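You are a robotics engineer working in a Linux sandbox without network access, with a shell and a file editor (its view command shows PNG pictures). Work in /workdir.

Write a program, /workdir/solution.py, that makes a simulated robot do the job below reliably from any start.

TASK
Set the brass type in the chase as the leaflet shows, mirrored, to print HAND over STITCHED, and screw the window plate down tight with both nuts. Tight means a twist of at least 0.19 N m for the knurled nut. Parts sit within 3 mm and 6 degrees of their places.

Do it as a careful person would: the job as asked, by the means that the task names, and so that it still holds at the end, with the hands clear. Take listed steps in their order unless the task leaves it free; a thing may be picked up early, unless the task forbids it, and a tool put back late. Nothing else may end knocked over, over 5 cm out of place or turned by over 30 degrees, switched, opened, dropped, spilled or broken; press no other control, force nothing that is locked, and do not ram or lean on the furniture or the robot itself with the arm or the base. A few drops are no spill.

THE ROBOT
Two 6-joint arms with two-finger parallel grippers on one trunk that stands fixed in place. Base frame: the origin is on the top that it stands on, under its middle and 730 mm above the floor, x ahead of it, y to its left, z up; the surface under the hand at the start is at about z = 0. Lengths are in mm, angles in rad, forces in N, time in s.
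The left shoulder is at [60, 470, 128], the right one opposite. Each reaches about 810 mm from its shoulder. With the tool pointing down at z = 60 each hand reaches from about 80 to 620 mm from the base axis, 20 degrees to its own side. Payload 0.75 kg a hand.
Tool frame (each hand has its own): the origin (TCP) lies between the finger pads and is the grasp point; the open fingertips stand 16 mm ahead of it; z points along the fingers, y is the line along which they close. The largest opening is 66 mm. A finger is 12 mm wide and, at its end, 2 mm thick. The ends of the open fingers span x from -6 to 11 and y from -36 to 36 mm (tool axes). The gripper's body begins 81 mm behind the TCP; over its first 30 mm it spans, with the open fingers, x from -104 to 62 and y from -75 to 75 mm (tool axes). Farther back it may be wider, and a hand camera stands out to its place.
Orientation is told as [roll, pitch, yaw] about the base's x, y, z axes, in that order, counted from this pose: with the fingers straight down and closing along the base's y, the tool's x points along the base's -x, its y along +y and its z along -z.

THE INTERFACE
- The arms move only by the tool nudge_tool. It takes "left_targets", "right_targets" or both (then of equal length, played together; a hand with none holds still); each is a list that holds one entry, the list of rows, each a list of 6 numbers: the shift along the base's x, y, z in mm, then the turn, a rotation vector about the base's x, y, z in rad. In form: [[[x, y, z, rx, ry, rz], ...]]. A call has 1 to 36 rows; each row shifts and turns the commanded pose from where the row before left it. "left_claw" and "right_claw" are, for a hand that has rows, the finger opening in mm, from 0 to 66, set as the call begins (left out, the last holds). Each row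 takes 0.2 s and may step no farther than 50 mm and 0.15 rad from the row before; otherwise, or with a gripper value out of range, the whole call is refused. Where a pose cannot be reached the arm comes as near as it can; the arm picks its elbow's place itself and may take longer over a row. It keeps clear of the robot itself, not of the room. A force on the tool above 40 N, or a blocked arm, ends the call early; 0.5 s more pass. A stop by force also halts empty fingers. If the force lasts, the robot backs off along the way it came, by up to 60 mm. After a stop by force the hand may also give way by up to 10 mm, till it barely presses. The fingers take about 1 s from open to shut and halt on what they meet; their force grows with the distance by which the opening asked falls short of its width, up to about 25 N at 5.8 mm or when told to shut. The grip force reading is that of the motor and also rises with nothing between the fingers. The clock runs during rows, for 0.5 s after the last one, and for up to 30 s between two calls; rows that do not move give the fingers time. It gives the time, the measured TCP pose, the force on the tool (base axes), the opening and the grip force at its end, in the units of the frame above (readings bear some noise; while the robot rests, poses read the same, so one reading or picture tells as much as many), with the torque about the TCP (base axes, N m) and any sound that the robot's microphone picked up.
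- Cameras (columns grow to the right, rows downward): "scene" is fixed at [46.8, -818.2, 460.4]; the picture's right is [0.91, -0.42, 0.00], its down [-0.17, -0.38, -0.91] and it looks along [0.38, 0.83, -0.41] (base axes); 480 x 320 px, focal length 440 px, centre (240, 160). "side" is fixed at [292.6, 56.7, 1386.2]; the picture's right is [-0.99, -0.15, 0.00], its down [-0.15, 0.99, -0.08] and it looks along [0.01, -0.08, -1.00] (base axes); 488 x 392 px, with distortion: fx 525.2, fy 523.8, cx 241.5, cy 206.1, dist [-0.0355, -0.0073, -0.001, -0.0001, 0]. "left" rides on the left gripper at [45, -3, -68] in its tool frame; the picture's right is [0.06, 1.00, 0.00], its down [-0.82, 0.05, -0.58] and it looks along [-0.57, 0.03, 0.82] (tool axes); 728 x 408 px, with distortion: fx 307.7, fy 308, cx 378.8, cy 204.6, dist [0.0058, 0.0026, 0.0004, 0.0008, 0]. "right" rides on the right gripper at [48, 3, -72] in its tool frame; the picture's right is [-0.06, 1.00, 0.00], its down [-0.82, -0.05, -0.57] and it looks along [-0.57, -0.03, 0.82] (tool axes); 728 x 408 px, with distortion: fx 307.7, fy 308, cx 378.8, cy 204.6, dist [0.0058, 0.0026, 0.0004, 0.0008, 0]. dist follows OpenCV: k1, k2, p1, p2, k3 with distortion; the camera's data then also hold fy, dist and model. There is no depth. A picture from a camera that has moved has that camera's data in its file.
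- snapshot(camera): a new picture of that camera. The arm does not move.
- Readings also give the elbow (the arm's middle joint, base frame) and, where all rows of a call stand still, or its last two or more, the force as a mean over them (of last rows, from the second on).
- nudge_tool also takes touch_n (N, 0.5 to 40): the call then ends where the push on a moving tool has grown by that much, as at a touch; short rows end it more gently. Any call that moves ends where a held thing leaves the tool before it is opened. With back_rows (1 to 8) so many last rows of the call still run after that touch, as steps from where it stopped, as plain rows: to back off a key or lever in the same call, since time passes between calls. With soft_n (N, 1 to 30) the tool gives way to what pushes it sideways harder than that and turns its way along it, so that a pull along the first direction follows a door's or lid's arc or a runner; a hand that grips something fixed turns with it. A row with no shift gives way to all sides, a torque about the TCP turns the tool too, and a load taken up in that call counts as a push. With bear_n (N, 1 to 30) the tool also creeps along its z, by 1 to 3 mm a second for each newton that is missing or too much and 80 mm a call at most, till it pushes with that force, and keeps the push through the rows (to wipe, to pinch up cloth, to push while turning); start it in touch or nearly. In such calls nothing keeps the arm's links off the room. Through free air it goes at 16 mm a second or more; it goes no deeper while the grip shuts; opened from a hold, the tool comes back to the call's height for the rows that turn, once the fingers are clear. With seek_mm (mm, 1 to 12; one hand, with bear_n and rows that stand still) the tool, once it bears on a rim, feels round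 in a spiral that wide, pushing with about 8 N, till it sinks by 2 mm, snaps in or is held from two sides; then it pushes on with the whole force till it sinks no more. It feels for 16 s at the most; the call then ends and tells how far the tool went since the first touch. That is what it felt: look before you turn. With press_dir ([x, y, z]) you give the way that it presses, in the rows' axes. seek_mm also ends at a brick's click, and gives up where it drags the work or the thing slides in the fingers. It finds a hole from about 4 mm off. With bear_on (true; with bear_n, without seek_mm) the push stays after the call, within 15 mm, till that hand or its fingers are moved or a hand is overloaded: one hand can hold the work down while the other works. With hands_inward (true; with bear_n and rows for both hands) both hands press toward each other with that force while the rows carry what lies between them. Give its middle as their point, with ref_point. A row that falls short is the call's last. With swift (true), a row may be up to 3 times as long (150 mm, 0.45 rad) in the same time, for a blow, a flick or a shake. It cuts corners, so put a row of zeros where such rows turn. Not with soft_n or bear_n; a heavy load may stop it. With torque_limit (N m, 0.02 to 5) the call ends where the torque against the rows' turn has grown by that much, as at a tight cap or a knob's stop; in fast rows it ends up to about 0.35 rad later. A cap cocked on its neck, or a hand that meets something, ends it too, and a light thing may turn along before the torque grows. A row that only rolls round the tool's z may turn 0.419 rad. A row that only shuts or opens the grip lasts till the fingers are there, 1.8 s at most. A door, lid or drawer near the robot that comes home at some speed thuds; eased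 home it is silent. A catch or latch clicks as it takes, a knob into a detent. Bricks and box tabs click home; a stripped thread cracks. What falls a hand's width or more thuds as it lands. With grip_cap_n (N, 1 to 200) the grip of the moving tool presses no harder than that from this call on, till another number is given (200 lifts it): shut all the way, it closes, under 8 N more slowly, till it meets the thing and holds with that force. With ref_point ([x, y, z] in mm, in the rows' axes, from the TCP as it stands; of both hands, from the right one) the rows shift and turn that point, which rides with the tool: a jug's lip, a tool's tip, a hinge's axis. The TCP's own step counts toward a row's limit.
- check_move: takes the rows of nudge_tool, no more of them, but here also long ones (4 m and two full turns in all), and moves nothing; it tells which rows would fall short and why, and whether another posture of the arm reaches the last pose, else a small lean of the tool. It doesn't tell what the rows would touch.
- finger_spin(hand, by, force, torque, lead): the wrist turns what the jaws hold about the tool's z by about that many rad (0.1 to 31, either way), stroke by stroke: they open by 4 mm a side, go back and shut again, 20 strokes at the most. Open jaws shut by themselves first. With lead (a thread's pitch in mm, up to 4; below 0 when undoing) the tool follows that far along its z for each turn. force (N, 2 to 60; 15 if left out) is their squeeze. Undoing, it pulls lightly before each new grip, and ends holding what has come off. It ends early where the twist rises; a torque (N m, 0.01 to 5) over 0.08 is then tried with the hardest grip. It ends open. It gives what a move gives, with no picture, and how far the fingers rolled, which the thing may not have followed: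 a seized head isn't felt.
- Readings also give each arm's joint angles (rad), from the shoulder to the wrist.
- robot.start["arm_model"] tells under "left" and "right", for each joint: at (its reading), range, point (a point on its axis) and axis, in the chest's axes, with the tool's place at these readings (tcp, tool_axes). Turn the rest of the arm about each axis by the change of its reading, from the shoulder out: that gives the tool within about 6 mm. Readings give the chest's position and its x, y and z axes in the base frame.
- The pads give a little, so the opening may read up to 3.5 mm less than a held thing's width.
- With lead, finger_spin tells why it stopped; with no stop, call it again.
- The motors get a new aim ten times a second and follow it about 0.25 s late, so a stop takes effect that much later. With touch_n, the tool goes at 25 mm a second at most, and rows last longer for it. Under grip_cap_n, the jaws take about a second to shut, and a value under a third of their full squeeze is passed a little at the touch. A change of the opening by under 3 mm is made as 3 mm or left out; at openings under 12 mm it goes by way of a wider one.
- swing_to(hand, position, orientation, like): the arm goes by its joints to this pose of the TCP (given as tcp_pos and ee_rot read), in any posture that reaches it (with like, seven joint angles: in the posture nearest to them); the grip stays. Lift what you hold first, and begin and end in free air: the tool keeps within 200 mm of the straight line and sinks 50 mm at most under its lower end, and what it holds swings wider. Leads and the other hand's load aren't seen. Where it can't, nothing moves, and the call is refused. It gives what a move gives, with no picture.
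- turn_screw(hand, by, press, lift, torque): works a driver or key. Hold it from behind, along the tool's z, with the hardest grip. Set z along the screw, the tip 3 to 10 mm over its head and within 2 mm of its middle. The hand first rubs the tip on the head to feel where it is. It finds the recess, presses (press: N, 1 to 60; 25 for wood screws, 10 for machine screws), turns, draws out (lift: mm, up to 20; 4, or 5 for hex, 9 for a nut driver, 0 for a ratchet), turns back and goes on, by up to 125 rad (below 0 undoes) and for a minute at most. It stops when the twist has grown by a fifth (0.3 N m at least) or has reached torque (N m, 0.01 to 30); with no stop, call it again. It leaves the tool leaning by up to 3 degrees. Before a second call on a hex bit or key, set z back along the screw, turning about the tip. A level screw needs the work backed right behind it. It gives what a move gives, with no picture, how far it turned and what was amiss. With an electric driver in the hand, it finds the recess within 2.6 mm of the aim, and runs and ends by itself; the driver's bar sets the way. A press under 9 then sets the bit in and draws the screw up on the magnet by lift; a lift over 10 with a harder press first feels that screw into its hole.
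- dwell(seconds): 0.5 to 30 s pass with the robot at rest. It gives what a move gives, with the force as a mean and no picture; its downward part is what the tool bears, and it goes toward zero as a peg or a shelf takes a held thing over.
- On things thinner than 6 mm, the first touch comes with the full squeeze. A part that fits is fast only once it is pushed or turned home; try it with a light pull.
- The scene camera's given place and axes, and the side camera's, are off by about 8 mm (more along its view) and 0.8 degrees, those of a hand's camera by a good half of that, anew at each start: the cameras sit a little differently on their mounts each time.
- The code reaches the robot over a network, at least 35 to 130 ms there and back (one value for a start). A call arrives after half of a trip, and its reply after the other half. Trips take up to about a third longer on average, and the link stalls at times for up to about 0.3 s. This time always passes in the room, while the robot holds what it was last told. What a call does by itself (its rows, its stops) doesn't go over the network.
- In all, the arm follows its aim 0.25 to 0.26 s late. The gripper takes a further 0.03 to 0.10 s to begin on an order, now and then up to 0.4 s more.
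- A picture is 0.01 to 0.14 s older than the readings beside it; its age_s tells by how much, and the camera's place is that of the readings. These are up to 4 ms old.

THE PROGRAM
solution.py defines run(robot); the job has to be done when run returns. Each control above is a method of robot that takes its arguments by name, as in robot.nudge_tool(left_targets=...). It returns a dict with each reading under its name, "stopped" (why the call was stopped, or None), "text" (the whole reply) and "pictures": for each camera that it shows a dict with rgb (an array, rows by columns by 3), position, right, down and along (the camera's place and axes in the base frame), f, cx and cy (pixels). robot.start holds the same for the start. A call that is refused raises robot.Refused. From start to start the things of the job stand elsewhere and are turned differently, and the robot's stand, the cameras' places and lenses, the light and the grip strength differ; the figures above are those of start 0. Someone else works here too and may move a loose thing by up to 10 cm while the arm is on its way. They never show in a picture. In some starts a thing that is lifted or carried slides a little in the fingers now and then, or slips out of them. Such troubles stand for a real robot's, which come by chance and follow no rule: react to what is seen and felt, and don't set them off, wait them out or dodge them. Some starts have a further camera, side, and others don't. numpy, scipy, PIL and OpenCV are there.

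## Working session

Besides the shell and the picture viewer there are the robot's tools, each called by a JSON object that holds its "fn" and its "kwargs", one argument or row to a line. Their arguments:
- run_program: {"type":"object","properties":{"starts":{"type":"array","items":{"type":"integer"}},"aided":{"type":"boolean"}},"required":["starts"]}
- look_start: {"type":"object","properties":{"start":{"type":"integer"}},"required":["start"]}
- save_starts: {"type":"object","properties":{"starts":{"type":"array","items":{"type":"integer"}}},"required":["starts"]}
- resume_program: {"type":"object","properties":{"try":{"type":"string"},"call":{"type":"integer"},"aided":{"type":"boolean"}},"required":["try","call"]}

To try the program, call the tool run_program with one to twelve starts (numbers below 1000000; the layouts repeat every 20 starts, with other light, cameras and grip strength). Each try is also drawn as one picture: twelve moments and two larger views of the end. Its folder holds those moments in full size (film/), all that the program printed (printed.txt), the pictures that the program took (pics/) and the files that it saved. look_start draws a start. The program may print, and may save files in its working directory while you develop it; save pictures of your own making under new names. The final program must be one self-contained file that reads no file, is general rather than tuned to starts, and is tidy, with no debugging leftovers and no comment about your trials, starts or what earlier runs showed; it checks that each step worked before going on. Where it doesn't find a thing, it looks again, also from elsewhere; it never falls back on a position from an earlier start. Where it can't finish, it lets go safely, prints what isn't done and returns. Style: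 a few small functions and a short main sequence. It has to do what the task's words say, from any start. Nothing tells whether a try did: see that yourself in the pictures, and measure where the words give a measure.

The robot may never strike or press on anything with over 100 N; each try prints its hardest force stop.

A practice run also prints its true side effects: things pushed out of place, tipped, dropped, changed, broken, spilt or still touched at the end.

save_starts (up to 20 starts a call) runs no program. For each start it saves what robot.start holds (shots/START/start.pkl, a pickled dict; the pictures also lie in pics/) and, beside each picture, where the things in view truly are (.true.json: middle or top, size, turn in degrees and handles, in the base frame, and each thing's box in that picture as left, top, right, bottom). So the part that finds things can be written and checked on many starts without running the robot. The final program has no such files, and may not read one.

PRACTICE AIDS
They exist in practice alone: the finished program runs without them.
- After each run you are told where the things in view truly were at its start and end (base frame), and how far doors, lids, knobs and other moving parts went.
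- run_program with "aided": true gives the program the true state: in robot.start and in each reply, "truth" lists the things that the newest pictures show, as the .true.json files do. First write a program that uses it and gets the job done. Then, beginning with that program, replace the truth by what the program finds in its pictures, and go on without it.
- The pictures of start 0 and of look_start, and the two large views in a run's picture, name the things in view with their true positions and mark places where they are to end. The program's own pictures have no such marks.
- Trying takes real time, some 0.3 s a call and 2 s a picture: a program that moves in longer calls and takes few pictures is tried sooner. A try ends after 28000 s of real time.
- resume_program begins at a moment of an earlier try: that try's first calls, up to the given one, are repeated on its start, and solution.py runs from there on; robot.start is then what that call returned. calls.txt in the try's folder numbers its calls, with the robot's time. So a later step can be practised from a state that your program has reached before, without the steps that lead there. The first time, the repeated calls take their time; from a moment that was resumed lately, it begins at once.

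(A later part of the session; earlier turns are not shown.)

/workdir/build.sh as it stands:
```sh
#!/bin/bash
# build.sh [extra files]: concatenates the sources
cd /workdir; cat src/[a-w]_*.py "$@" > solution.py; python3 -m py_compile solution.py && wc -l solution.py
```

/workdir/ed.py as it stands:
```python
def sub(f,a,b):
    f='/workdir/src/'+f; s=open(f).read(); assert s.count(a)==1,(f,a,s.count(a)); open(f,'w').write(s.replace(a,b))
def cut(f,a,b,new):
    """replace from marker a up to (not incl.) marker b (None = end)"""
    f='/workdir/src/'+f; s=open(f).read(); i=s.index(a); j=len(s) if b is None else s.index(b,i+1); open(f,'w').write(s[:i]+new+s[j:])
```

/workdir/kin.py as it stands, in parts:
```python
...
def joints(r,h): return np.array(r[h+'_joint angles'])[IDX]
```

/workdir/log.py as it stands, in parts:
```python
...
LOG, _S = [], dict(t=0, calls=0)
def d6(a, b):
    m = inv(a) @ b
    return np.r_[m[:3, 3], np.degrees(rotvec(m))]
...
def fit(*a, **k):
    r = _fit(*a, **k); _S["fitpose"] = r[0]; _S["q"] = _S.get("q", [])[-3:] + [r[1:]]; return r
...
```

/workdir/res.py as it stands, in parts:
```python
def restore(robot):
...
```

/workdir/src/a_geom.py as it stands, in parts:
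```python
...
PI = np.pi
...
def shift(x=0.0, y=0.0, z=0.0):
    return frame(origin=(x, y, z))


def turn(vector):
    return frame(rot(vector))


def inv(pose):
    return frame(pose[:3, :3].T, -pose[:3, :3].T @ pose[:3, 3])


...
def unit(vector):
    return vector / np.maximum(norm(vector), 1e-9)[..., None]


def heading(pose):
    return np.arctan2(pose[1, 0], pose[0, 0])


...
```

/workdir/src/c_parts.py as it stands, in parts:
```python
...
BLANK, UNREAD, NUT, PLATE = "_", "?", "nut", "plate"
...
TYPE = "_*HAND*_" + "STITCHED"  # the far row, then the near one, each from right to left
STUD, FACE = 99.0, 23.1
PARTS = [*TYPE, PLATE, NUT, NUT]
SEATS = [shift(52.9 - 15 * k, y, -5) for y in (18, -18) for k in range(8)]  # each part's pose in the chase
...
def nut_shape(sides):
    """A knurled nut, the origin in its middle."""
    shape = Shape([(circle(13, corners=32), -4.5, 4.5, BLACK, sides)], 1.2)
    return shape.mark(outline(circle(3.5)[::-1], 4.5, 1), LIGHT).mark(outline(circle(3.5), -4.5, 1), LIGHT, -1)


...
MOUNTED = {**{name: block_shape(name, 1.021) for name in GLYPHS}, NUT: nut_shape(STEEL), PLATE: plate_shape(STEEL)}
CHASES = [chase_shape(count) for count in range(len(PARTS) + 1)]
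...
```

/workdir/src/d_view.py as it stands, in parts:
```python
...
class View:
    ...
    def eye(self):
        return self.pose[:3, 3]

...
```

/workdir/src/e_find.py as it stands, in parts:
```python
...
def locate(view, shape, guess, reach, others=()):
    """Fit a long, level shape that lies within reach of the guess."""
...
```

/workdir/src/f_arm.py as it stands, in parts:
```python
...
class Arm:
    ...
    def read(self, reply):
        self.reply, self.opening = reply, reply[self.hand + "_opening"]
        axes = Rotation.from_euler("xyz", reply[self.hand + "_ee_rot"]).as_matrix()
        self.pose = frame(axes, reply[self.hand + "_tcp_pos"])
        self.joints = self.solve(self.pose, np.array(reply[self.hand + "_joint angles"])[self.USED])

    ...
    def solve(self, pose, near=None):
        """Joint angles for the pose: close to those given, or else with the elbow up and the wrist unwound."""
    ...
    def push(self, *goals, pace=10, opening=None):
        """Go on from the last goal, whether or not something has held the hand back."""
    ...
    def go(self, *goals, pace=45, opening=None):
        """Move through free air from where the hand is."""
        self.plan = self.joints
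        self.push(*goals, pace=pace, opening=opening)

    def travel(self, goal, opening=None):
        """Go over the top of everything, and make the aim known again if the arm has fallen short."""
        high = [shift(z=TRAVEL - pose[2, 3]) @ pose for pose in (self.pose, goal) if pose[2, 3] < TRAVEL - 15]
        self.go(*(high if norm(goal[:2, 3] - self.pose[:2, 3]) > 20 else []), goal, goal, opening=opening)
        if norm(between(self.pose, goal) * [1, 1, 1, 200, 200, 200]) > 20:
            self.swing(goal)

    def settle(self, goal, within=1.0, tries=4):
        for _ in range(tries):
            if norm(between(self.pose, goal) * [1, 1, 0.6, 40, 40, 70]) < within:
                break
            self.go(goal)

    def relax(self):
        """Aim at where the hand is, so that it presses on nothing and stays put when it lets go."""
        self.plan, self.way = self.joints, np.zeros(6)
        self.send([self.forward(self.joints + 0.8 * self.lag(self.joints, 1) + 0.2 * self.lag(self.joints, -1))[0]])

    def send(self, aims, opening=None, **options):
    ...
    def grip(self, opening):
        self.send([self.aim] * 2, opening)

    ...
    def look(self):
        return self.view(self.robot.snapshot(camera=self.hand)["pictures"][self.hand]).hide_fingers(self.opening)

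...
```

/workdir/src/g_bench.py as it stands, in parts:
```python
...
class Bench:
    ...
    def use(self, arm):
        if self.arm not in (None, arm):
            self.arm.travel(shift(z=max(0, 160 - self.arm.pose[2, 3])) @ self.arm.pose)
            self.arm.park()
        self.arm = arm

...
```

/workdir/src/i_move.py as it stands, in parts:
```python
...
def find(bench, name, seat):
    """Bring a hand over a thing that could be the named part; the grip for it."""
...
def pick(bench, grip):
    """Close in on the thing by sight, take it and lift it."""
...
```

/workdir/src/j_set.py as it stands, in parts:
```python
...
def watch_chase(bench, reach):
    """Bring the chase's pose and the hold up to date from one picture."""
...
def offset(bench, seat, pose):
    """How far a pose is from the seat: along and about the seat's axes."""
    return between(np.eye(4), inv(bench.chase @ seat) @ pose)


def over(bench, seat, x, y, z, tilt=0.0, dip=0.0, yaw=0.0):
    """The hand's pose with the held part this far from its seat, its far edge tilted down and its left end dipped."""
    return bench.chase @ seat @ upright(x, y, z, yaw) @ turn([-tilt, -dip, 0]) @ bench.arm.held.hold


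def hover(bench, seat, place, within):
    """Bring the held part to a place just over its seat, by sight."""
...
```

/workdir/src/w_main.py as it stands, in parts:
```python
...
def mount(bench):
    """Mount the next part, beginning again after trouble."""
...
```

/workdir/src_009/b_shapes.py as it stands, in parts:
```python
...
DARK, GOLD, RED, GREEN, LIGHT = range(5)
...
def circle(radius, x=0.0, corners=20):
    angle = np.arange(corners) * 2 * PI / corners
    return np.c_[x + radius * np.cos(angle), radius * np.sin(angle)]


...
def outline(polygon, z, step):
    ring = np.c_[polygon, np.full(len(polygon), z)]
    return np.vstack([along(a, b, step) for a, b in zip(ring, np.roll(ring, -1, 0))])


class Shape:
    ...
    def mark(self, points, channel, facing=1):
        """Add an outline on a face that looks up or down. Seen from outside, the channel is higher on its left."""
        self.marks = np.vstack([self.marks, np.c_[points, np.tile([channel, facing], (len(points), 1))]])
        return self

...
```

View /workdir/view/a.png

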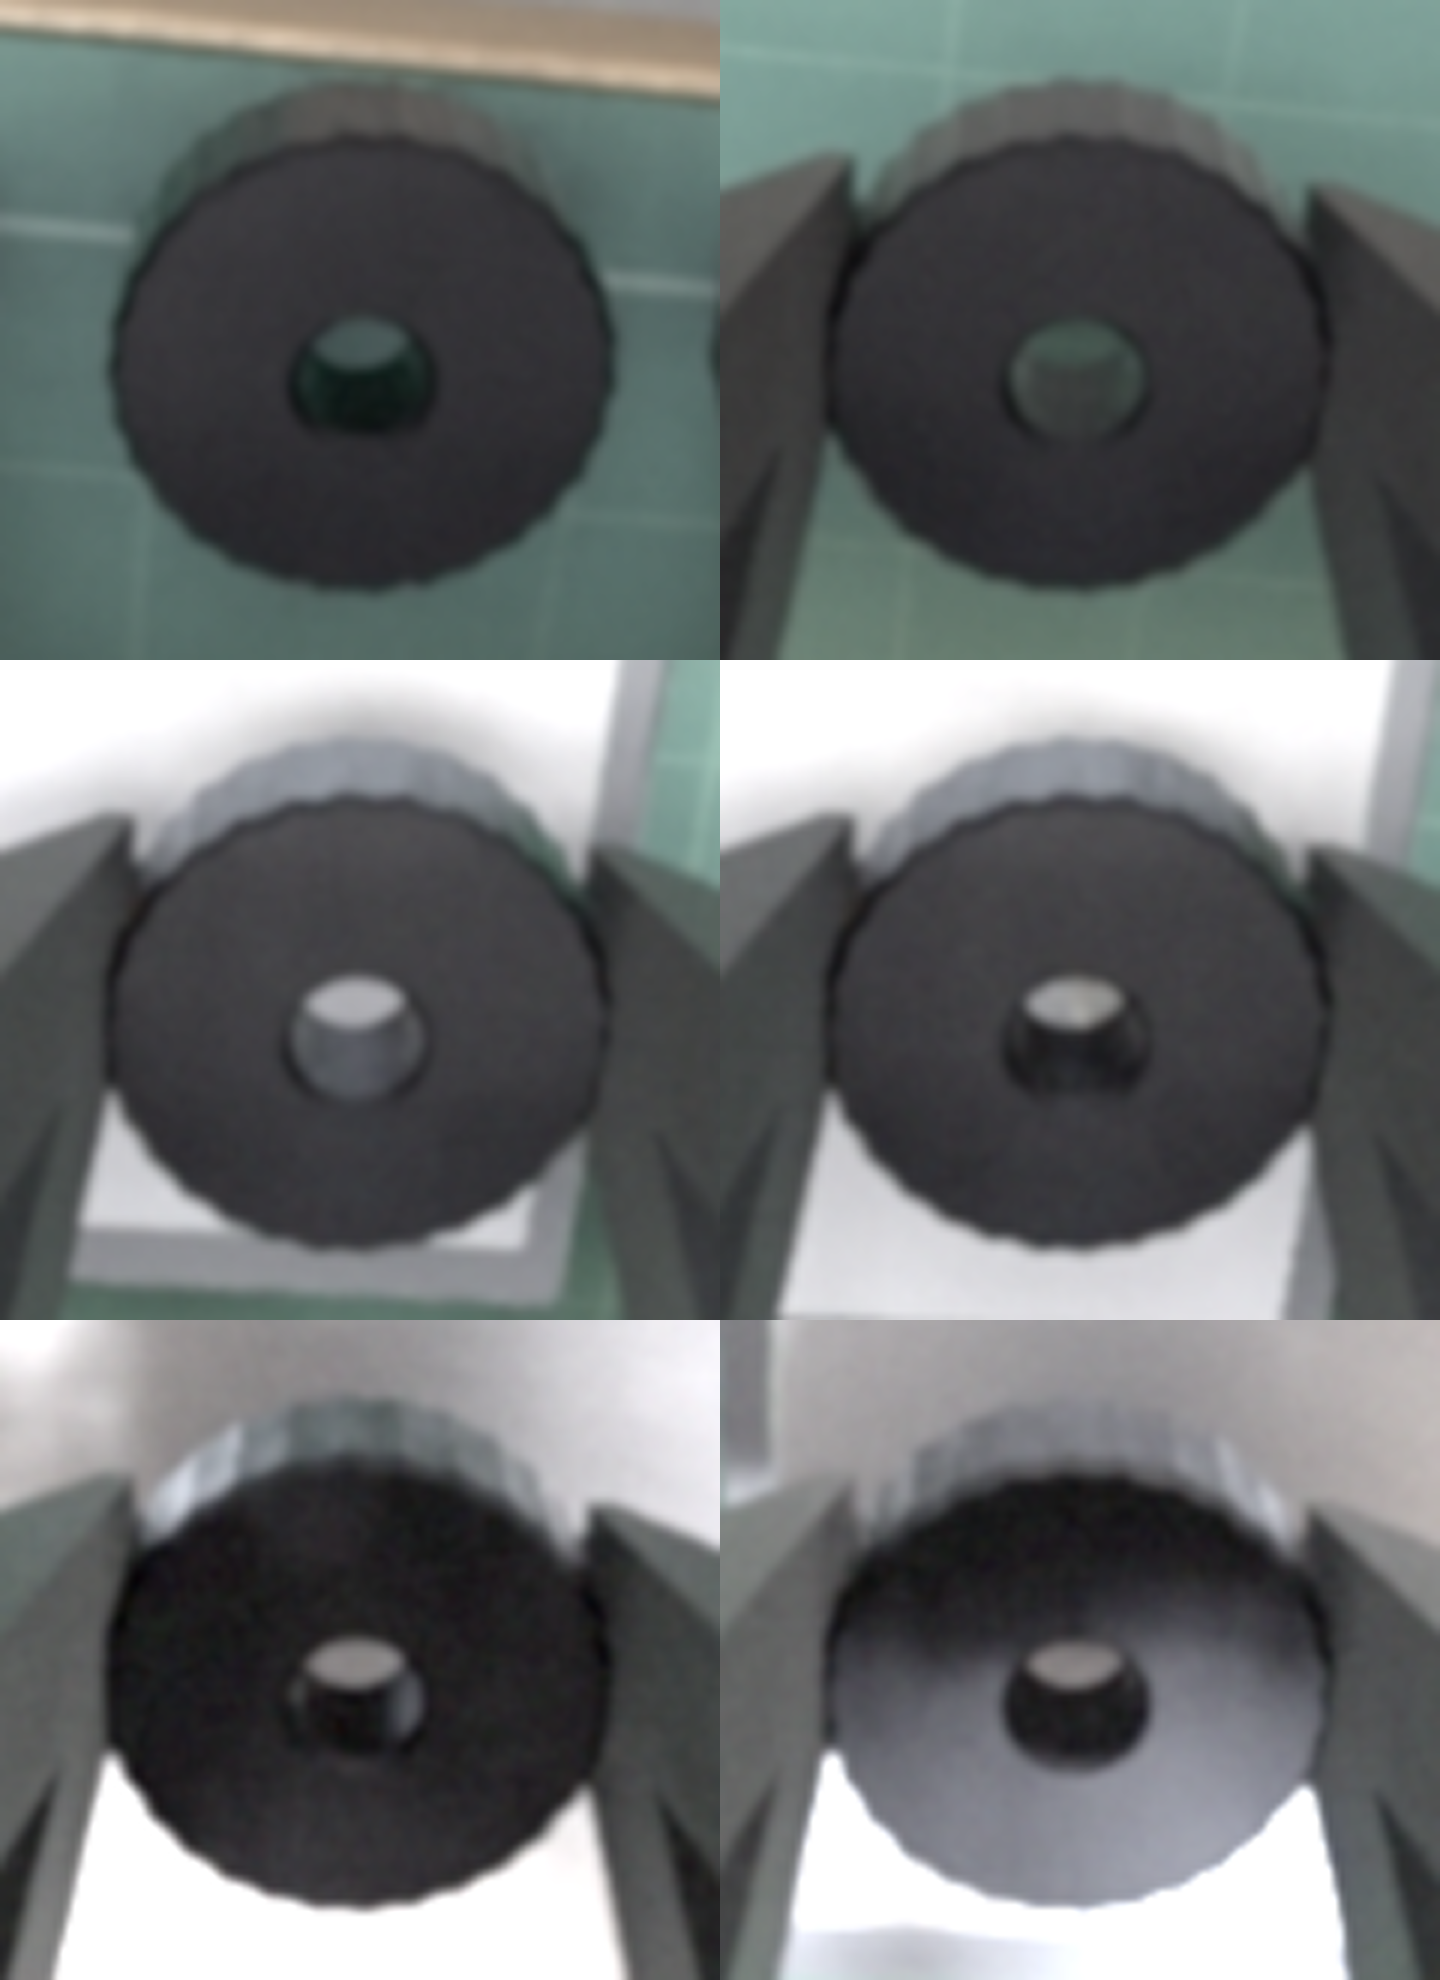

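```bash
cd /workdir && python3 - <<'EOF'
from ed import *
sub('c_parts.py','circle(13, corners=32), -4.5, 4.5','circle(12.65, corners=32), -4.4, 4.4')
sub('c_parts.py','outline(circle(3.5)[::-1], 4.5, 1), LIGHT).mark(outline(circle(3.5), -4.5, 1)','outline(circle(3.5)[::-1], 4.4, 1), LIGHT).mark(outline(circle(3.5), -4.4, 1)')
EOF
cat > x2.py <<'EOF'


def main(robot):
    bench = restore(robot)
    mount(bench)
    seat = _S["seat"] = SEATS[18]
    pick(bench, find(bench, NUT, seat))
    arm = bench.arm
    def info(tag):
        r = arm.reply
        print("   ", tag, "t %.1f" % r["time"], "j6 %.3f aim %.3f" % (arm.joints[5], arm.solve(arm.aim, arm.joints)[5]), "op %.1f" % arm.opening, "F", r[arm.hand + "_wrist_force"], "M", r[arm.hand + "_moment"], "pos", arm.pose[:3, 3], "|", r["stopped"], [l for l in r["text"].split("\n") if "sound" in l or "hear" in l])
    def roll(angle, pace=0.41, **options):
        count = int(abs(angle) / pace) + 1
        row = [0, 0, 0, *(arm.aim[:3, 2] * angle / count).tolist()]
        arm.read(robot.nudge_tool(**{arm.hand + "_targets": [[row] * count]}, **options))
        arm.aim = arm.aim @ turn(Z * angle)
        info("roll %.2f" % angle)
        if arm.reply["stopped"]:
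            print(arm.reply["text"])
            arm.aim = arm.pose
    def see(z):
        view = arm.look()
        nut = bench.chase @ seat @ shift(z=z)
        c, s, n = locate(view, CHASES[17], bench.chase, 8, [(MOUNTED[NUT], nut)])
        if s > 0.4: bench.chase = c
        pose, share, count = fit(view, MOUNTED[NUT], bench.chase @ seat @ shift(z=z), [2, 2, 2, .02, .02, .0002], [(CHASES[17], bench.chase)], (8, 4, 2, 2))
        print("   NUT v%d" % view.n, d6(bench.chase @ seat, pose), "%.2f/%d" % (share, count), "chase %.2f/%d" % (s, n), d6(np.eye(4), c)[[0, 1, 2, 5]], "hand", (inv(pose) @ arm.pose)[:3, 3])
        return pose
    h = heading(arm.held.hold)
    yaw = max((PI / 2 - h, -PI / 2 - h), key=lambda yaw: arm.solve(over(bench, seat, 0, 0, 0, yaw=yaw))[5])
    seat = _S["seat"] = seat @ turn(Z * yaw)
    arm.travel(over(bench, seat, 0, 0, 45))
    watch_chase(bench, 33)
    hover(bench, seat, (0, 0, 11), (1, 1, 2.5))
    arm.push(over(bench, seat, 0, 0, 5), pace=2)
    info("down"); see(7)
    arm.read(robot.nudge_tool(**{arm.hand + "_targets": [[[0] * 6] * 3]}, bear_n=8, seek_mm=5))
    print(arm.reply["text"]); info("seek"); see(6)
    start = arm.joints[5]
    for k in range(2):
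        roll(-PI / 2)
        pose = see(6)
    for k in range(8):
        arm.grip(36); arm.held = None; info("open")
        roll(start - arm.joints[5])
        pose = see(offset(bench, seat, pose)[2])
        arm.send([arm.aim] * 2, 0, grip_cap_n=8); info("shut")
        roll(-2.9 - arm.joints[5], torque_limit=0.1)
        if arm.reply["stopped"]:
            break
    see(offset(bench, seat, pose)[2])
    arm.grip(40); arm.send([shift(z=60) @ arm.aim]); arm.look()
EOF
./build.sh log.py res.py x2.py
```

```text
1541 solution.py
```

{"fn": "resume_program", "kwargs": {
  "try": "011_start3",
  "call": 519,
  "aided": true
}}

```text
start 3: the program ran to its end; ended at 798 s after 118 calls; force stops 0; side effects: none; picture: runs/017_start3/film.png
truly, at the start (base frame, mm): type chase middle [302.0, -2.0, 29.0], turned -90.0 degrees; letter a block middle [299.0, 296.0, 27.0], turned 116.0 degrees; letter c block middle [242.0, 278.0, 27.0], turned -12.0 degrees; letter d block middle [426.0, 1.0, 27.0], turned -55.0 degrees; letter d block middle [387.0, 212.0, 27.0], turned -133.0 degrees; letter e block middle [366.0, 253.0, 27.0], turned -3.0 degrees; letter h block middle [386.0, 319.0, 27.0], turned -171.0 degrees; letter h block middle [428.0, 80.0, 27.0], turned -45.0 degrees; letter i block middle [433.0, 123.0, 27.0], turned -24.0 degrees; letter n block middle [412.0, -208.0, 27.0], turned -90.0 degrees; letter s block middle [244.0, -184.0, 27.0], turned -154.0 degrees; letter t block middle [284.0, -278.0, 27.0], turned 159.0 degrees; letter t block middle [432.0, -313.0, 27.0], turned 18.0 degrees; blank spacing block middle [376.0, -15.0, 25.0], turned 118.0 degrees; blank spacing block middle [425.0, -124.0, 25.0], turned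 63.0 degrees; lozenge block middle [383.0, -305.0, 27.0], turned -128.0 degrees
truly, at the end (base frame, mm): type chase middle [302.0, 3.0, 29.0], turned -91.0 degrees; letter a block middle [320.0, -6.0, 37.0], turned -91.0 degrees; letter c block middle [285.0, 10.0, 37.0], turned -91.0 degrees; letter d block middle [321.0, 24.0, 37.0], turned -91.0 degrees; letter d block middle [285.0, 56.0, 37.0], turned -91.0 degrees; letter e block middle [285.0, 40.0, 37.0], turned -91.0 degrees; letter h block middle [285.0, 25.0, 37.0], turned 89.0 degrees; letter h block middle [320.0, -20.0, 37.0], turned -91.0 degrees; letter i block middle [284.0, -20.0, 37.0], turned -91.0 degrees; letter n block middle [320.0, 9.0, 37.0], turned -91.0 degrees; letter s block middle [284.0, -50.0, 37.0], turned 89.0 degrees; letter t block middle [284.0, -35.0, 37.0], turned -91.0 degrees; letter t block middle [285.0, -5.0, 37.0], turned -91.0 degrees; blank spacing block middle [321.0, 54.0, 35.0], turned 89.0 degrees; blank spacing block middle [320.0, -50.0, 35.0], turned -91.0 degrees; lozenge block middle [321.0, 39.0, 37.0], turned 89.0 degrees
0.01, -0.01] pos [300.4 104.2  55.9] | None []
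    roll 3.84 t 760.7 j6 0.926 aim 0.953 op 35.5 F [-0.6, 1.3, 0.7] M [0.0, 0.04, 0.0] pos [300.8 106.3  55.7] | None []
   NUT v28 [-0.5  1.1  3.8 -0.  -0.  -0. ] 0.85/107 chase 0.68/259 [298.    2.5  38.7 -90.7] hand [1.  2.7 8.8]
    shut t 763.0 j6 0.937 aim 0.953 op 24.5 F [3.1, -5.7, 2.8] M [0.03, 0.05, 0.01] pos [300.8 103.7  55.6] | None []
    roll -3.84 t 765.8 j6 -2.889 aim -2.882 op 24.5 F [-1.4, -2.2, 0.5] M [-0.1, 0.06, 0.06] pos [299.5 104.   55.7] | None []
    open t 767.0 j6 -2.899 aim -2.882 op 36.4 F [-1.1, 0.1, -0.1] M [-0.08, -0.03, 0.03] pos [300.  105.4  55.8] | None []
    roll 3.84 t 769.7 j6 0.925 aim 0.958 op 36.4 F [0.4, -0.7, 1.7] M [0.04, 0.06, 0.0] pos [300.8 106.8  55.7] | None []
   NUT v29 [-0.5  1.1  3.2  0.1 -0.   0. ] 0.82/105 chase 0.68/259 [297.9   2.6  38.8 -90.9] hand [0.8 3.1 9.3]
    shut t 772.0 j6 0.938 aim 0.958 op 24.3 F [-0.3, -2.1, 2.3] M [-0.06, -0.02, 0.0] pos [300.4 104.   55.9] | None []
    roll -3.84 t 775.5 j6 -2.884 aim -2.879 op 24.5 F [-1.3, -0.6, 0.1] M [-0.2, -0.05, -0.01] pos [300.  103.9  55.9] | None []
    open t 776.7 j6 -2.895 aim -2.879 op 36.4 F [-1.6, -0.1, 0.8] M [-0.11, 0.0, 0.06] pos [300.1 104.8  55.8] | None []
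    roll 3.84 t 779.4 j6 0.934 aim 0.957 op 36.4 F [-1.1, 2.0, 0.6] M [-0.03, -0.05, 0.02] pos [301.  106.6  55.6] | None []
   NUT v30 [-0.5  1.2  2.4 -0.1 -0.1 -0. ] 0.83/107 chase 0.70/258 [297.8   2.8  38.5 -90.7] hand [1.4 2.7 9.6]
    shut t 781.7 j6 0.940 aim 0.957 op 24.5 F [-0.2, -2.8, 2.4] M [-0.08, 0.03, -0.03] pos [301.1 104.1  55.5] | None []
    roll -3.84 t 785.6 j6 -2.885 aim -2.883 op 24.5 F [-0.7, -2.0, 0.0] M [-0.2, 0.0, 0.02] pos [299.7 104.3  55.7] | None []
    open t 786.8 j6 -2.899 aim -2.883 op 36.4 F [0.0, 1.1, 0.8] M [-0.13, -0.03, 0.01] pos [300.  105.7  55.8] | None []
    roll 3.84 t 789.5 j6 0.928 aim 0.958 op 36.4 F [0.2, 0.7, 0.4] M [0.06, -0.05, 0.02] pos [301.6 106.5  55.6] | None []
   NUT v31 [-0.6  1.2  1.8 -0.  -0.1 -0. ] 0.83/108 chase 0.72/266 [297.3   2.9  38.5 -90.8] hand [ 2.3  2.5 10.2]
    shut t 791.9 j6 0.944 aim 0.958 op 24.5 F [-0.3, -2.5, 3.0] M [-0.11, -0.01, 0.0] pos [300.3 104.1  56. ] | None []
    roll -3.84 t 794.9 j6 -2.887 aim -2.885 op 24.5 F [-0.1, -1.6, 0.9] M [-0.11, 0.13, 0.03] pos [299.7 104.2  55.8] | None []
   NUT v32 [ 0.2  0.8  1.4  0.1 -0.4 -0. ] 0.55/51 chase 0.58/131 [296.2   3.3  38.1 -90.9] hand [ 0.4  0.2 11. ]
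END t=798 calls 78 views 34 real 368 cpu 9
```

```bash
cd /workdir && cut -c1-260 runs/017_start3/printed.txt | sed -n '5,150p'
```

```text
   held v4 op 57.3 off [-1.4 -0.   1.1 -0.3 -0.   0.1]
    v5 [ 1.3 -6.7 45.9  0.3  0.4  0.6] q 0.43 0.80/264 C [293.7  -5.4  33.8 -92.4] F [-4  6 -2]
    v6 [-1.2 -1.4 20.5 -9.7 -0.3  0.2] q 0.47 0.76/323 C [296.7  -5.5  36.9 -92.2] F [-5  6  0]
    v7 [-2.4  2.  21.5 -9.5 -0.8 -0.2] q 0.55 0.86/282 C [296.5  -5.2  37.6 -92.1] F [ 5 -8 -1]
    v8 [ 1.  -0.1  2.4 -0.5 -1.  -0.2] q 0.58 0.89/369 C [297.2  -3.3  34.8 -91.8] F [ 5 -6 -1]
    v9 None q 0.00 0.76/373 C [293.3  -5.6  35.4 -92.4] F [-1  0 -2]
   IN PLACE True [ 0.6 -0.6  0.4  0.3  0.7 -0.1] q 0.77/221
  sight v10 nut [149 207  15  61] 1.00 -> nut [161 203  29   2] 0.99
  sight v11 nut [161 203  29   2] 0.99 -> nut [154 207  22   2] 0.98
  pick left cost 0.04 direct 1 lean None op 40 hold [ 0.5  0.  13.5  0.   0.   0. ]
   held v14 op 23.6 off [-1.2 -0.   0.7 -0.2 -0.6  0.1]
    v15 [ 3.5 -2.  38.7 -0.5  1.1 -1. ] q 0.68 0.57/301 C [293.   -6.   39.3 -91.4] F [-4  3 -1]
    v16 [-2.5 -1.7 11.2  0.5  0.5 -0.3] q 0.72 0.58/276 C [295.4  -4.   38.4 -90.9] F [0 1 0]
    v17 [ 0.  -1.2 10.4 -0.1  0.2 -0.3] q 0.72 0.57/268 C [295.8  -3.8  38.7 -90.9] F [ 3 -5 -1]
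    v18 [-0.6 -1.6 10.7  0.   0.3 -0.4] q 0.72 0.59/278 C [295.8  -3.9  38.7 -90.9] F [ 3 -6 -1]
    v19 [ 1.   0.1 11.6 -0.1 -0.1  0.2] q 0.71 0.58/251 C [295.7  -3.7  38.8 -90.8] F [ 3 -4 -2]
    down t 699.0 j6 0.958 aim 0.957 op 23.6 F [-2.4, 2.4, 15.2] M [0.23, 0.11, 0.02] pos [297.4  97.8  64.3] | None []
   NUT v20 [-0.   1.1  6.2  0.1  0.4  0. ] 0.84/78 chase 0.53/223 [295.9  -3.5  38.4 -90.8] hand [-1.  -0.2 14.7]
time: 716.2
left_tcp_pos: [299.8, 103.2, 62.0]
left_ee_rot: [-0.058, 0.007, -0.011]
left_wrist_force: [-1.9, 0.4, 4.7]
left_mean force: [-0.38, -2.2, 9.1]
left_moment: [-0.13, -0.19, -0.04]
left_opening: 23.6
left_finger_force: 32.9
left_joint angles: [0.974, 0.349, 0.0, 1.665, 0.044, 1.086, 0.942]
left_elbow: [149.0, 338.9, 390.0]
right_tcp_pos: [228.9, -380.2, 255.0]
right_ee_rot: [-0.009, 0.019, 0.0]
right_wrist_force: [-0.8, -0.1, -0.5]
right_mean force: [-0.15, -0.08, 0.01]
right_moment: [-0.02, 0.0, 0.03]
right_opening: 23.0
right_finger_force: 0.2
right_joint angles: [0.485, -0.536, 0.0, 1.977, 0.002, 1.721, 0.485]
right_elbow: [-30.0, -518.0, 415.9]
left joints allow a turn about the tool's z of: [4.014, -2.094]
the left tool went since the first touch: [2.2, 5.1, -2.4]
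chest position: [-0.1, 0.0, 128.0]
chest axes: [[1.0, 0.0, 0.0001], [0.0, 1.0, 0.0], [-0.0001, 0.0, 1.0]]
    seek t 716.2 j6 0.942 aim 0.957 op 23.6 F [-1.9, 0.4, 4.7] M [-0.13, -0.19, -0.04] pos [299.8 103.2  62. ] | None []
   NUT v21 [-0.2  0.7  6.9  0.4  0.2  0. ] 0.85/75 chase 0.56/224 [297.6   2.   39.3 -91.3] hand [-1.  -0.1 12.4]
    roll -1.57 t 717.9 j6 -0.618 aim -0.613 op 23.8 F [0.1, -1.6, 4.7] M [-0.04, 0.36, 0.06] pos [300.4 103.5  61.4] | None []
   NUT v22 [ 0.   1.6  5.9 -0.4 -0.3 -0. ] 0.66/59 chase 0.68/494 [295.7   0.7  37.9 -91.7] hand [ 0.2  1.1 11.9]
    roll -1.57 t 719.7 j6 -2.185 aim -2.184 op 23.6 F [-0.4, -1.0, 2.9] M [-0.11, 0.01, 0.02] pos [301.1 103.3  60.7] | None []
   NUT v23 [-0.9  1.4  4.8  0.4 -0.5  0. ] 0.52/47 chase 0.61/177 [294.8   1.5  37.4 -92.4] hand [ 1.1  0.9 11.4]
    open t 721.3 j6 -2.196 aim -2.184 op 35.7 F [-1.2, 1.7, 0.5] M [-0.14, -0.02, 0.03] pos [301.4 104.5  57.4] | None []
    roll 3.14 t 723.6 j6 0.927 aim 0.953 op 35.7 F [-1.7, 1.0, 1.1] M [-0.04, -0.05, -0.03] pos [300.5 105.7  56.2] | None []
   NUT v24 [-0.5  0.5  6.9  0.6  0.3  0. ] 0.84/109 chase 0.58/228 [297.9   2.3  39.4 -91.1] hand [0.2 2.6 6.9]
    shut t 726.0 j6 0.938 aim 0.953 op 24.5 F [-2.1, -1.2, 1.2] M [-0.12, -0.07, 0.02] pos [299.7 103.4  56.3] | None []
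    roll -3.84 t 729.8 j6 -2.879 aim -2.884 op 24.5 F [0.0, -2.8, 0.0] M [-0.19, -0.07, 0.01] pos [300.8 102.9  56.6] | None []
    open t 731.0 j6 -2.897 aim -2.884 op 35.5 F [-0.3, -0.9, 0.5] M [-0.05, -0.04, 0.04] pos [301.  103.7  56.2] | None []
    roll 3.84 t 733.7 j6 0.927 aim 0.954 op 35.5 F [0.4, 0.1, 0.5] M [-0.02, 0.0, 0.01] pos [301.  105.3  55.9] | None []
   NUT v25 [-0.5  0.6  6.3  0.6  0.4  0.1] 0.86/111 chase 0.60/231 [297.7   2.8  39.7 -90.9] hand [1.3 1.7 6.8]
    shut t 736.0 j6 0.939 aim 0.954 op 24.5 F [0.5, -2.3, -0.5] M [-0.11, -0.04, 0.02] pos [300.5 103.7  56.1] | None []
    roll -3.84 t 739.1 j6 -2.884 aim -2.884 op 24.5 F [1.3, -3.3, 3.8] M [0.0, 0.13, 0.06] pos [300.  103.6  56.1] | None []
    open t 740.4 j6 -2.893 aim -2.884 op 36.6 F [-0.7, -0.6, 0.2] M [-0.1, -0.04, 0.05] pos [300.2 104.2  55.9] | None []
    roll 3.84 t 743.0 j6 0.928 aim 0.950 op 36.6 F [0.4, 1.1, 1.0] M [0.12, 0.11, 0.01] pos [301.3 106.7  55.6] | None []
   NUT v26 [-0.5  1.1  5.  -0.2  0.1 -0. ] 0.81/101 chase 0.68/253 [298.2   2.1  38.9 -90.7] hand [1.3 3.4 7.3]
    shut t 745.4 j6 0.935 aim 0.950 op 24.3 F [1.8, -2.6, 0.2] M [-0.11, 0.0, 0.04] pos [300.4 103.8  55.5] | None []
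    roll -3.83 t 748.0 j6 -2.886 aim -2.884 op 24.5 F [0.9, -2.3, 1.6] M [-0.05, 0.12, 0.06] pos [299.7 103.9  55.7] | None []
    open t 749.3 j6 -2.899 aim -2.884 op 36.4 F [-0.4, 1.3, 0.9] M [-0.12, -0.03, 0.03] pos [300.4 104.8  55.5] | None []
    roll 3.84 t 751.9 j6 0.934 aim 0.956 op 36.4 F [-1.7, 2.4, 0.4] M [0.01, 0.0, 0.03] pos [301.6 107.2  55.8] | None []
   NUT v27 [-0.5  1.1  4.3 -0.1 -0.2 -0. ] 0.85/101 chase 0.67/235 [297.7   2.5  39.1 -90.8] hand [1.8 3.6 8. ]
    shut t 754.1 j6 0.944 aim 0.956 op 24.7 F [0.6, -1.0, 0.3] M [-0.16, -0.03, -0.02] pos [300.9 103.9  55.9] | None []
    roll -3.84 t 756.8 j6 -2.889 aim -2.887 op 24.5 F [-0.3, -2.6, 1.1] M [-0.05, 0.0, -0.01] pos [300.2 103.7  56. ] | None []
    open t 758.0 j6 -2.899 aim -2.887 op 35.5 F [0.4, -1.0, 0.4] M [-0.12, -0.01, -0.01] pos [300.4 104.2  55.9] | None []
    roll 3.84 t 760.7 j6 0.926 aim 0.953 op 35.5 F [-0.6, 1.3, 0.7] M [0.0, 0.04, 0.0] pos [300.8 106.3  55.7] | None []
   NUT v28 [-0.5  1.1  3.8 -0.  -0.  -0. ] 0.85/107 chase 0.68/259 [298.    2.5  38.7 -90.7] hand [1.  2.7 8.8]
    shut t 763.0 j6 0.937 aim 0.953 op 24.5 F [3.1, -5.7, 2.8] M [0.03, 0.05, 0.01] pos [300.8 103.7  55.6] | None []
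    roll -3.84 t 765.8 j6 -2.889 aim -2.882 op 24.5 F [-1.4, -2.2, 0.5] M [-0.1, 0.06, 0.06] pos [299.5 104.   55.7] | None []
    open t 767.0 j6 -2.899 aim -2.882 op 36.4 F [-1.1, 0.1, -0.1] M [-0.08, -0.03, 0.03] pos [300.  105.4  55.8] | None []
    roll 3.84 t 769.7 j6 0.925 aim 0.958 op 36.4 F [0.4, -0.7, 1.7] M [0.04, 0.06, 0.0] pos [300.8 106.8  55.7] | None []
   NUT v29 [-0.5  1.1  3.2  0.1 -0.   0. ] 0.82/105 chase 0.68/259 [297.9   2.6  38.8 -90.9] hand [0.8 3.1 9.3]
    shut t 772.0 j6 0.938 aim 0.958 op 24.3 F [-0.3, -2.1, 2.3] M [-0.06, -0.02, 0.0] pos [300.4 104.   55.9] | None []
    roll -3.84 t 775.5 j6 -2.884 aim -2.879 op 24.5 F [-1.3, -0.6, 0.1] M [-0.2, -0.05, -0.01] pos [300.  103.9  55.9] | None []
    open t 776.7 j6 -2.895 aim -2.879 op 36.4 F [-1.6, -0.1, 0.8] M [-0.11, 0.0, 0.06] pos [300.1 104.8  55.8] | None []
    roll 3.84 t 779.4 j6 0.934 aim 0.957 op 36.4 F [-1.1, 2.0, 0.6] M [-0.03, -0.05, 0.02] pos [301.  106.6  55.6] | None []
   NUT v30 [-0.5  1.2  2.4 -0.1 -0.1 -0. ] 0.83/107 chase 0.70/258 [297.8   2.8  38.5 -90.7] hand [1.4 2.7 9.6]
    shut t 781.7 j6 0.940 aim 0.957 op 24.5 F [-0.2, -2.8, 2.4] M [-0.08, 0.03, -0.03] pos [301.1 104.1  55.5] | None []
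    roll -3.84 t 785.6 j6 -2.885 aim -2.883 op 24.5 F [-0.7, -2.0, 0.0] M [-0.2, 0.0, 0.02] pos [299.7 104.3  55.7] | None []
    open t 786.8 j6 -2.899 aim -2.883 op 36.4 F [0.0, 1.1, 0.8] M [-0.13, -0.03, 0.01] pos [300.  105.7  55.8] | None []
    roll 3.84 t 789.5 j6 0.928 aim 0.958 op 36.4 F [0.2, 0.7, 0.4] M [0.06, -0.05, 0.02] pos [301.6 106.5  55.6] | None []
   NUT v31 [-0.6  1.2  1.8 -0.  -0.1 -0. ] 0.83/108 chase 0.72/266 [297.3   2.9  38.5 -90.8] hand [ 2.3  2.5 10.2]
    shut t 791.9 j6 0.944 aim 0.958 op 24.5 F [-0.3, -2.5, 3.0] M [-0.11, -0.01, 0.0] pos [300.3 104.1  56. ] | None []
    roll -3.84 t 794.9 j6 -2.887 aim -2.885 op 24.5 F [-0.1, -1.6, 0.9] M [-0.11, 0.13, 0.03] pos [299.7 104.2  55.8] | None []
   NUT v32 [ 0.2  0.8  1.4  0.1 -0.4 -0. ] 0.55/51 chase 0.58/131 [296.2   3.3  38.1 -90.9] hand [ 0.4  0.2 11. ]
END t=798 calls 78 views 34 real 368 cpu 9
```

```bash
cd /workdir
python3 - <<'EOF'
from ed import *
sub('c_parts.py','STUD, FACE = 99.0','STUD, FACE = 100.0')
s=open('x2.py').read()
i=s.index('    hover(bench, seat, (0, 0, 11)')
s=s[:i]+'''    for d in [(3, 0), (0, 3), (-2, 0), (0, -2), (1.5, 1.5), (-1.5, 1), (0, 1.2), (0, 0)]:
        print("TRIAL", d)
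        arm.go(over(bench, seat, *d, 11), pace=6); arm.settle(over(bench, seat, *d, 11), 1, 2)
        arm.go(over(bench, seat, *d, 8), pace=2)
        def rep(tag):
            view = watch_chase(bench, 2)
            return offset(bench, seat, arm.held.thing.pose)[:3]
        rep("near")
        arm.push(over(bench, seat, *d, 4), pace=2)
        o = rep("down")
        if d == (0, 0): break
        arm.push(over(bench, seat, *(-unit(o[:2]) * 1.5), 4), pace=1)
        rep("swept")
        arm.push(over(bench, seat, *(-unit(o[:2]) * 4), 4), pace=1)
        rep("swept")
        arm.go(shift(z=8) @ arm.pose, pace=4)
    roll(-2.9 - arm.joints[5])
    arm.relax()
    z = 7
    for k in range(10):
        arm.grip(36); arm.held = None
        roll(0.95 - arm.joints[5])
        pose = see(z); z = offset(bench, seat, pose)[2]
        hand = bench.chase @ seat @ shift(z=14) @ turn(Z * heading(inv(bench.chase @ seat) @ arm.pose))
        arm.settle(hand, 1.5, 2)
        roll(2.95 - arm.joints[5])
        arm.send([arm.aim] * 2, 0, grip_cap_n=8); info("shut")
        roll(-2.9 - arm.joints[5], torque_limit=0.1)
        if arm.reply["stopped"]:
            break
    arm.grip(36)
    roll(0.95 - arm.joints[5])
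    see(0)
    arm.send([arm.aim] * 3, 0, grip_cap_n=200); info("shut")
    for k in range(16):
        roll(-0.02 if k < 10 else -0.05)
    see(0)
    arm.grip(40); info("open"); see(0)
    arm.send([shift(z=60) @ arm.aim]); arm.look()
'''
s=s.replace('print(arm.reply["text"])','pass')
open('x2.py','w').write(s)
EOF
./build.sh log.py res.py x2.py
```

```text
1561 solution.py
```

{"fn": "resume_program", "kwargs": {
  "try": "011_start3",
  "call": 519,
  "aided": true
}}

```text
start 3: the program ran to its end; ended at 899 s after 225 calls; force stops 0; side effects: none; picture: runs/018_start3/film.png
truly, at the start (base frame, mm): type chase middle [302.0, -2.0, 29.0], turned -90.0 degrees; letter a block middle [299.0, 296.0, 27.0], turned 116.0 degrees; letter c block middle [242.0, 278.0, 27.0], turned -12.0 degrees; letter d block middle [426.0, 1.0, 27.0], turned -55.0 degrees; letter d block middle [387.0, 212.0, 27.0], turned -133.0 degrees; letter e block middle [366.0, 253.0, 27.0], turned -3.0 degrees; letter h block middle [386.0, 319.0, 27.0], turned -171.0 degrees; letter h block middle [428.0, 80.0, 27.0], turned -45.0 degrees; letter i block middle [433.0, 123.0, 27.0], turned -24.0 degrees; letter n block middle [412.0, -208.0, 27.0], turned -90.0 degrees; letter s block middle [244.0, -184.0, 27.0], turned -154.0 degrees; letter t block middle [284.0, -278.0, 27.0], turned 159.0 degrees; letter t block middle [432.0, -313.0, 27.0], turned 18.0 degrees; blank spacing block middle [376.0, -15.0, 25.0], turned 118.0 degrees; blank spacing block middle [425.0, -124.0, 25.0], turned 63.0 degrees; lozenge block middle [383.0, -305.0, 27.0], turned -128.0 degrees
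truly, at the end (base frame, mm): type chase middle [300.0, -4.0, 29.0], turned -89.0 degrees; letter a block middle [318.0, -12.0, 37.0], turned -89.0 degrees; letter c block middle [282.0, 3.0, 37.0], turned -90.0 degrees; letter d block middle [282.0, 48.0, 37.0], turned -89.0 degrees; letter e block middle [282.0, 33.0, 37.0], turned -90.0 degrees; letter h block middle [282.0, 18.0, 37.0], turned 90.0 degrees; letter h block middle [318.0, -27.0, 37.0], turned -89.0 degrees; letter i block middle [283.0, -27.0, 37.0], turned -90.0 degrees; letter n block middle [318.0, 3.0, 37.0], turned -89.0 degrees; letter s block middle [283.0, -57.0, 37.0], turned 91.0 degrees; letter t block middle [283.0, -42.0, 37.0], turned -90.0 degrees; letter t block middle [282.0, -12.0, 37.0], turned -90.0 degrees; blank spacing block middle [318.0, 48.0, 35.0], turned 91.0 degrees; blank spacing block middle [319.0, -56.0, 35.0], turned -89.0 degrees; lozenge block middle [318.0, -41.0, 37.0], turned -89.0 degrees; window plate middle [301.0, -4.0, 34.0], turned -89.0 degrees
.3 -1.  20.1]
    shut t 881.3 j6 0.961 aim 0.937 op 0.0 F [-2.0, 3.2, 0.7] M [-0.13, -0.05, 0.02] pos [296.3  95.8  64.7] | None []
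    roll -0.02 t 882.1 j6 0.947 aim 0.917 op 0.0 F [-1.1, 0.5, 1.8] M [0.09, 0.1, 0.0] pos [296.6  95.5  64.6] | None []
    roll -0.02 t 883.0 j6 0.927 aim 0.897 op 0.0 F [-3.2, 1.9, 1.4] M [-0.07, -0.12, -0.03] pos [296.6  95.5  64.6] | None []
    roll -0.02 t 884.0 j6 0.915 aim 0.877 op 0.0 F [0.4, -0.2, 3.1] M [0.01, 0.0, 0.0] pos [296.8  95.7  64.6] | None []
    roll -0.02 t 884.8 j6 0.886 aim 0.857 op 0.0 F [-0.2, -0.2, 1.4] M [0.0, -0.05, 0.03] pos [296.7  95.6  64.6] | None []
    roll -0.02 t 885.7 j6 0.869 aim 0.837 op 0.0 F [0.4, -2.1, 6.8] M [0.12, 0.14, 0.04] pos [296.8  95.5  64.6] | None []
    roll -0.02 t 886.6 j6 0.851 aim 0.817 op 0.0 F [-1.3, 0.4, 2.7] M [-0.1, -0.02, 0.03] pos [296.8  95.4  64.6] | None []
    roll -0.02 t 887.5 j6 0.833 aim 0.797 op 0.0 F [-0.3, 0.4, 2.3] M [0.12, 0.12, 0.03] pos [296.9  96.   64.7] | None []
    roll -0.02 t 888.4 j6 0.814 aim 0.777 op 0.0 F [-0.8, -1.6, 6.8] M [0.12, 0.14, 0.03] pos [296.9  95.9  64.6] | None []
    roll -0.02 t 889.2 j6 0.790 aim 0.757 op 0.0 F [0.7, -1.7, 8.4] M [0.16, 0.12, -0.01] pos [297.   95.7  64.6] | None []
    roll -0.02 t 890.1 j6 0.777 aim 0.737 op 0.0 F [1.6, -1.3, 8.0] M [0.14, 0.17, 0.02] pos [297.   95.6  64.6] | None []
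    roll -0.05 t 890.9 j6 0.723 aim 0.687 op 0.0 F [-0.4, -1.1, 5.2] M [0.11, 0.1, 0.01] pos [297.   95.2  64.6] | None []
    roll -0.05 t 891.8 j6 0.676 aim 0.637 op 0.0 F [0.4, -2.0, 3.3] M [0.03, 0.08, 0.07] pos [296.9  95.2  64.6] | None []
    roll -0.05 t 892.6 j6 0.623 aim 0.587 op 0.0 F [1.5, -3.0, 7.0] M [0.12, 0.14, 0.05] pos [296.9  95.   64.6] | None []
    roll -0.05 t 893.6 j6 0.578 aim 0.537 op 0.0 F [-0.6, 0.2, 3.2] M [-0.01, 0.0, -0.02] pos [296.7  94.9  64.6] | None []
    roll -0.05 t 894.6 j6 0.531 aim 0.487 op 0.0 F [-0.1, -2.6, 5.6] M [-0.04, 0.03, 0.07] pos [296.7  94.7  64.6] | None []
    roll -0.05 t 895.5 j6 0.478 aim 0.437 op 0.0 F [-0.4, 0.0, 3.3] M [0.09, 0.1, 0.01] pos [296.6  95.1  64.6] | None []
   NUT v57 [-0.6 -0.1  0.7  0.4 -1.1 -0.1] 0.92/77 chase 0.76/115 [293.8  -4.2  41.3 -90.1] hand [ 1.3 -2.6 20.3]
    open t 897.2 j6 0.469 aim 0.437 op 40.0 F [-0.2, 2.3, 0.9] M [0.02, -0.02, -0.03] pos [299.   97.6  64.9] | None []
   NUT v58 [-0.9  0.1 -0.2 -0.3 -1.  -0.1] 0.86/103 chase 0.75/173 [293.8  -3.9  39.5 -90. ] hand [ 3.8  0.1 20.3]
END t=898 calls 159 views 60 real 606 cpu 12
```

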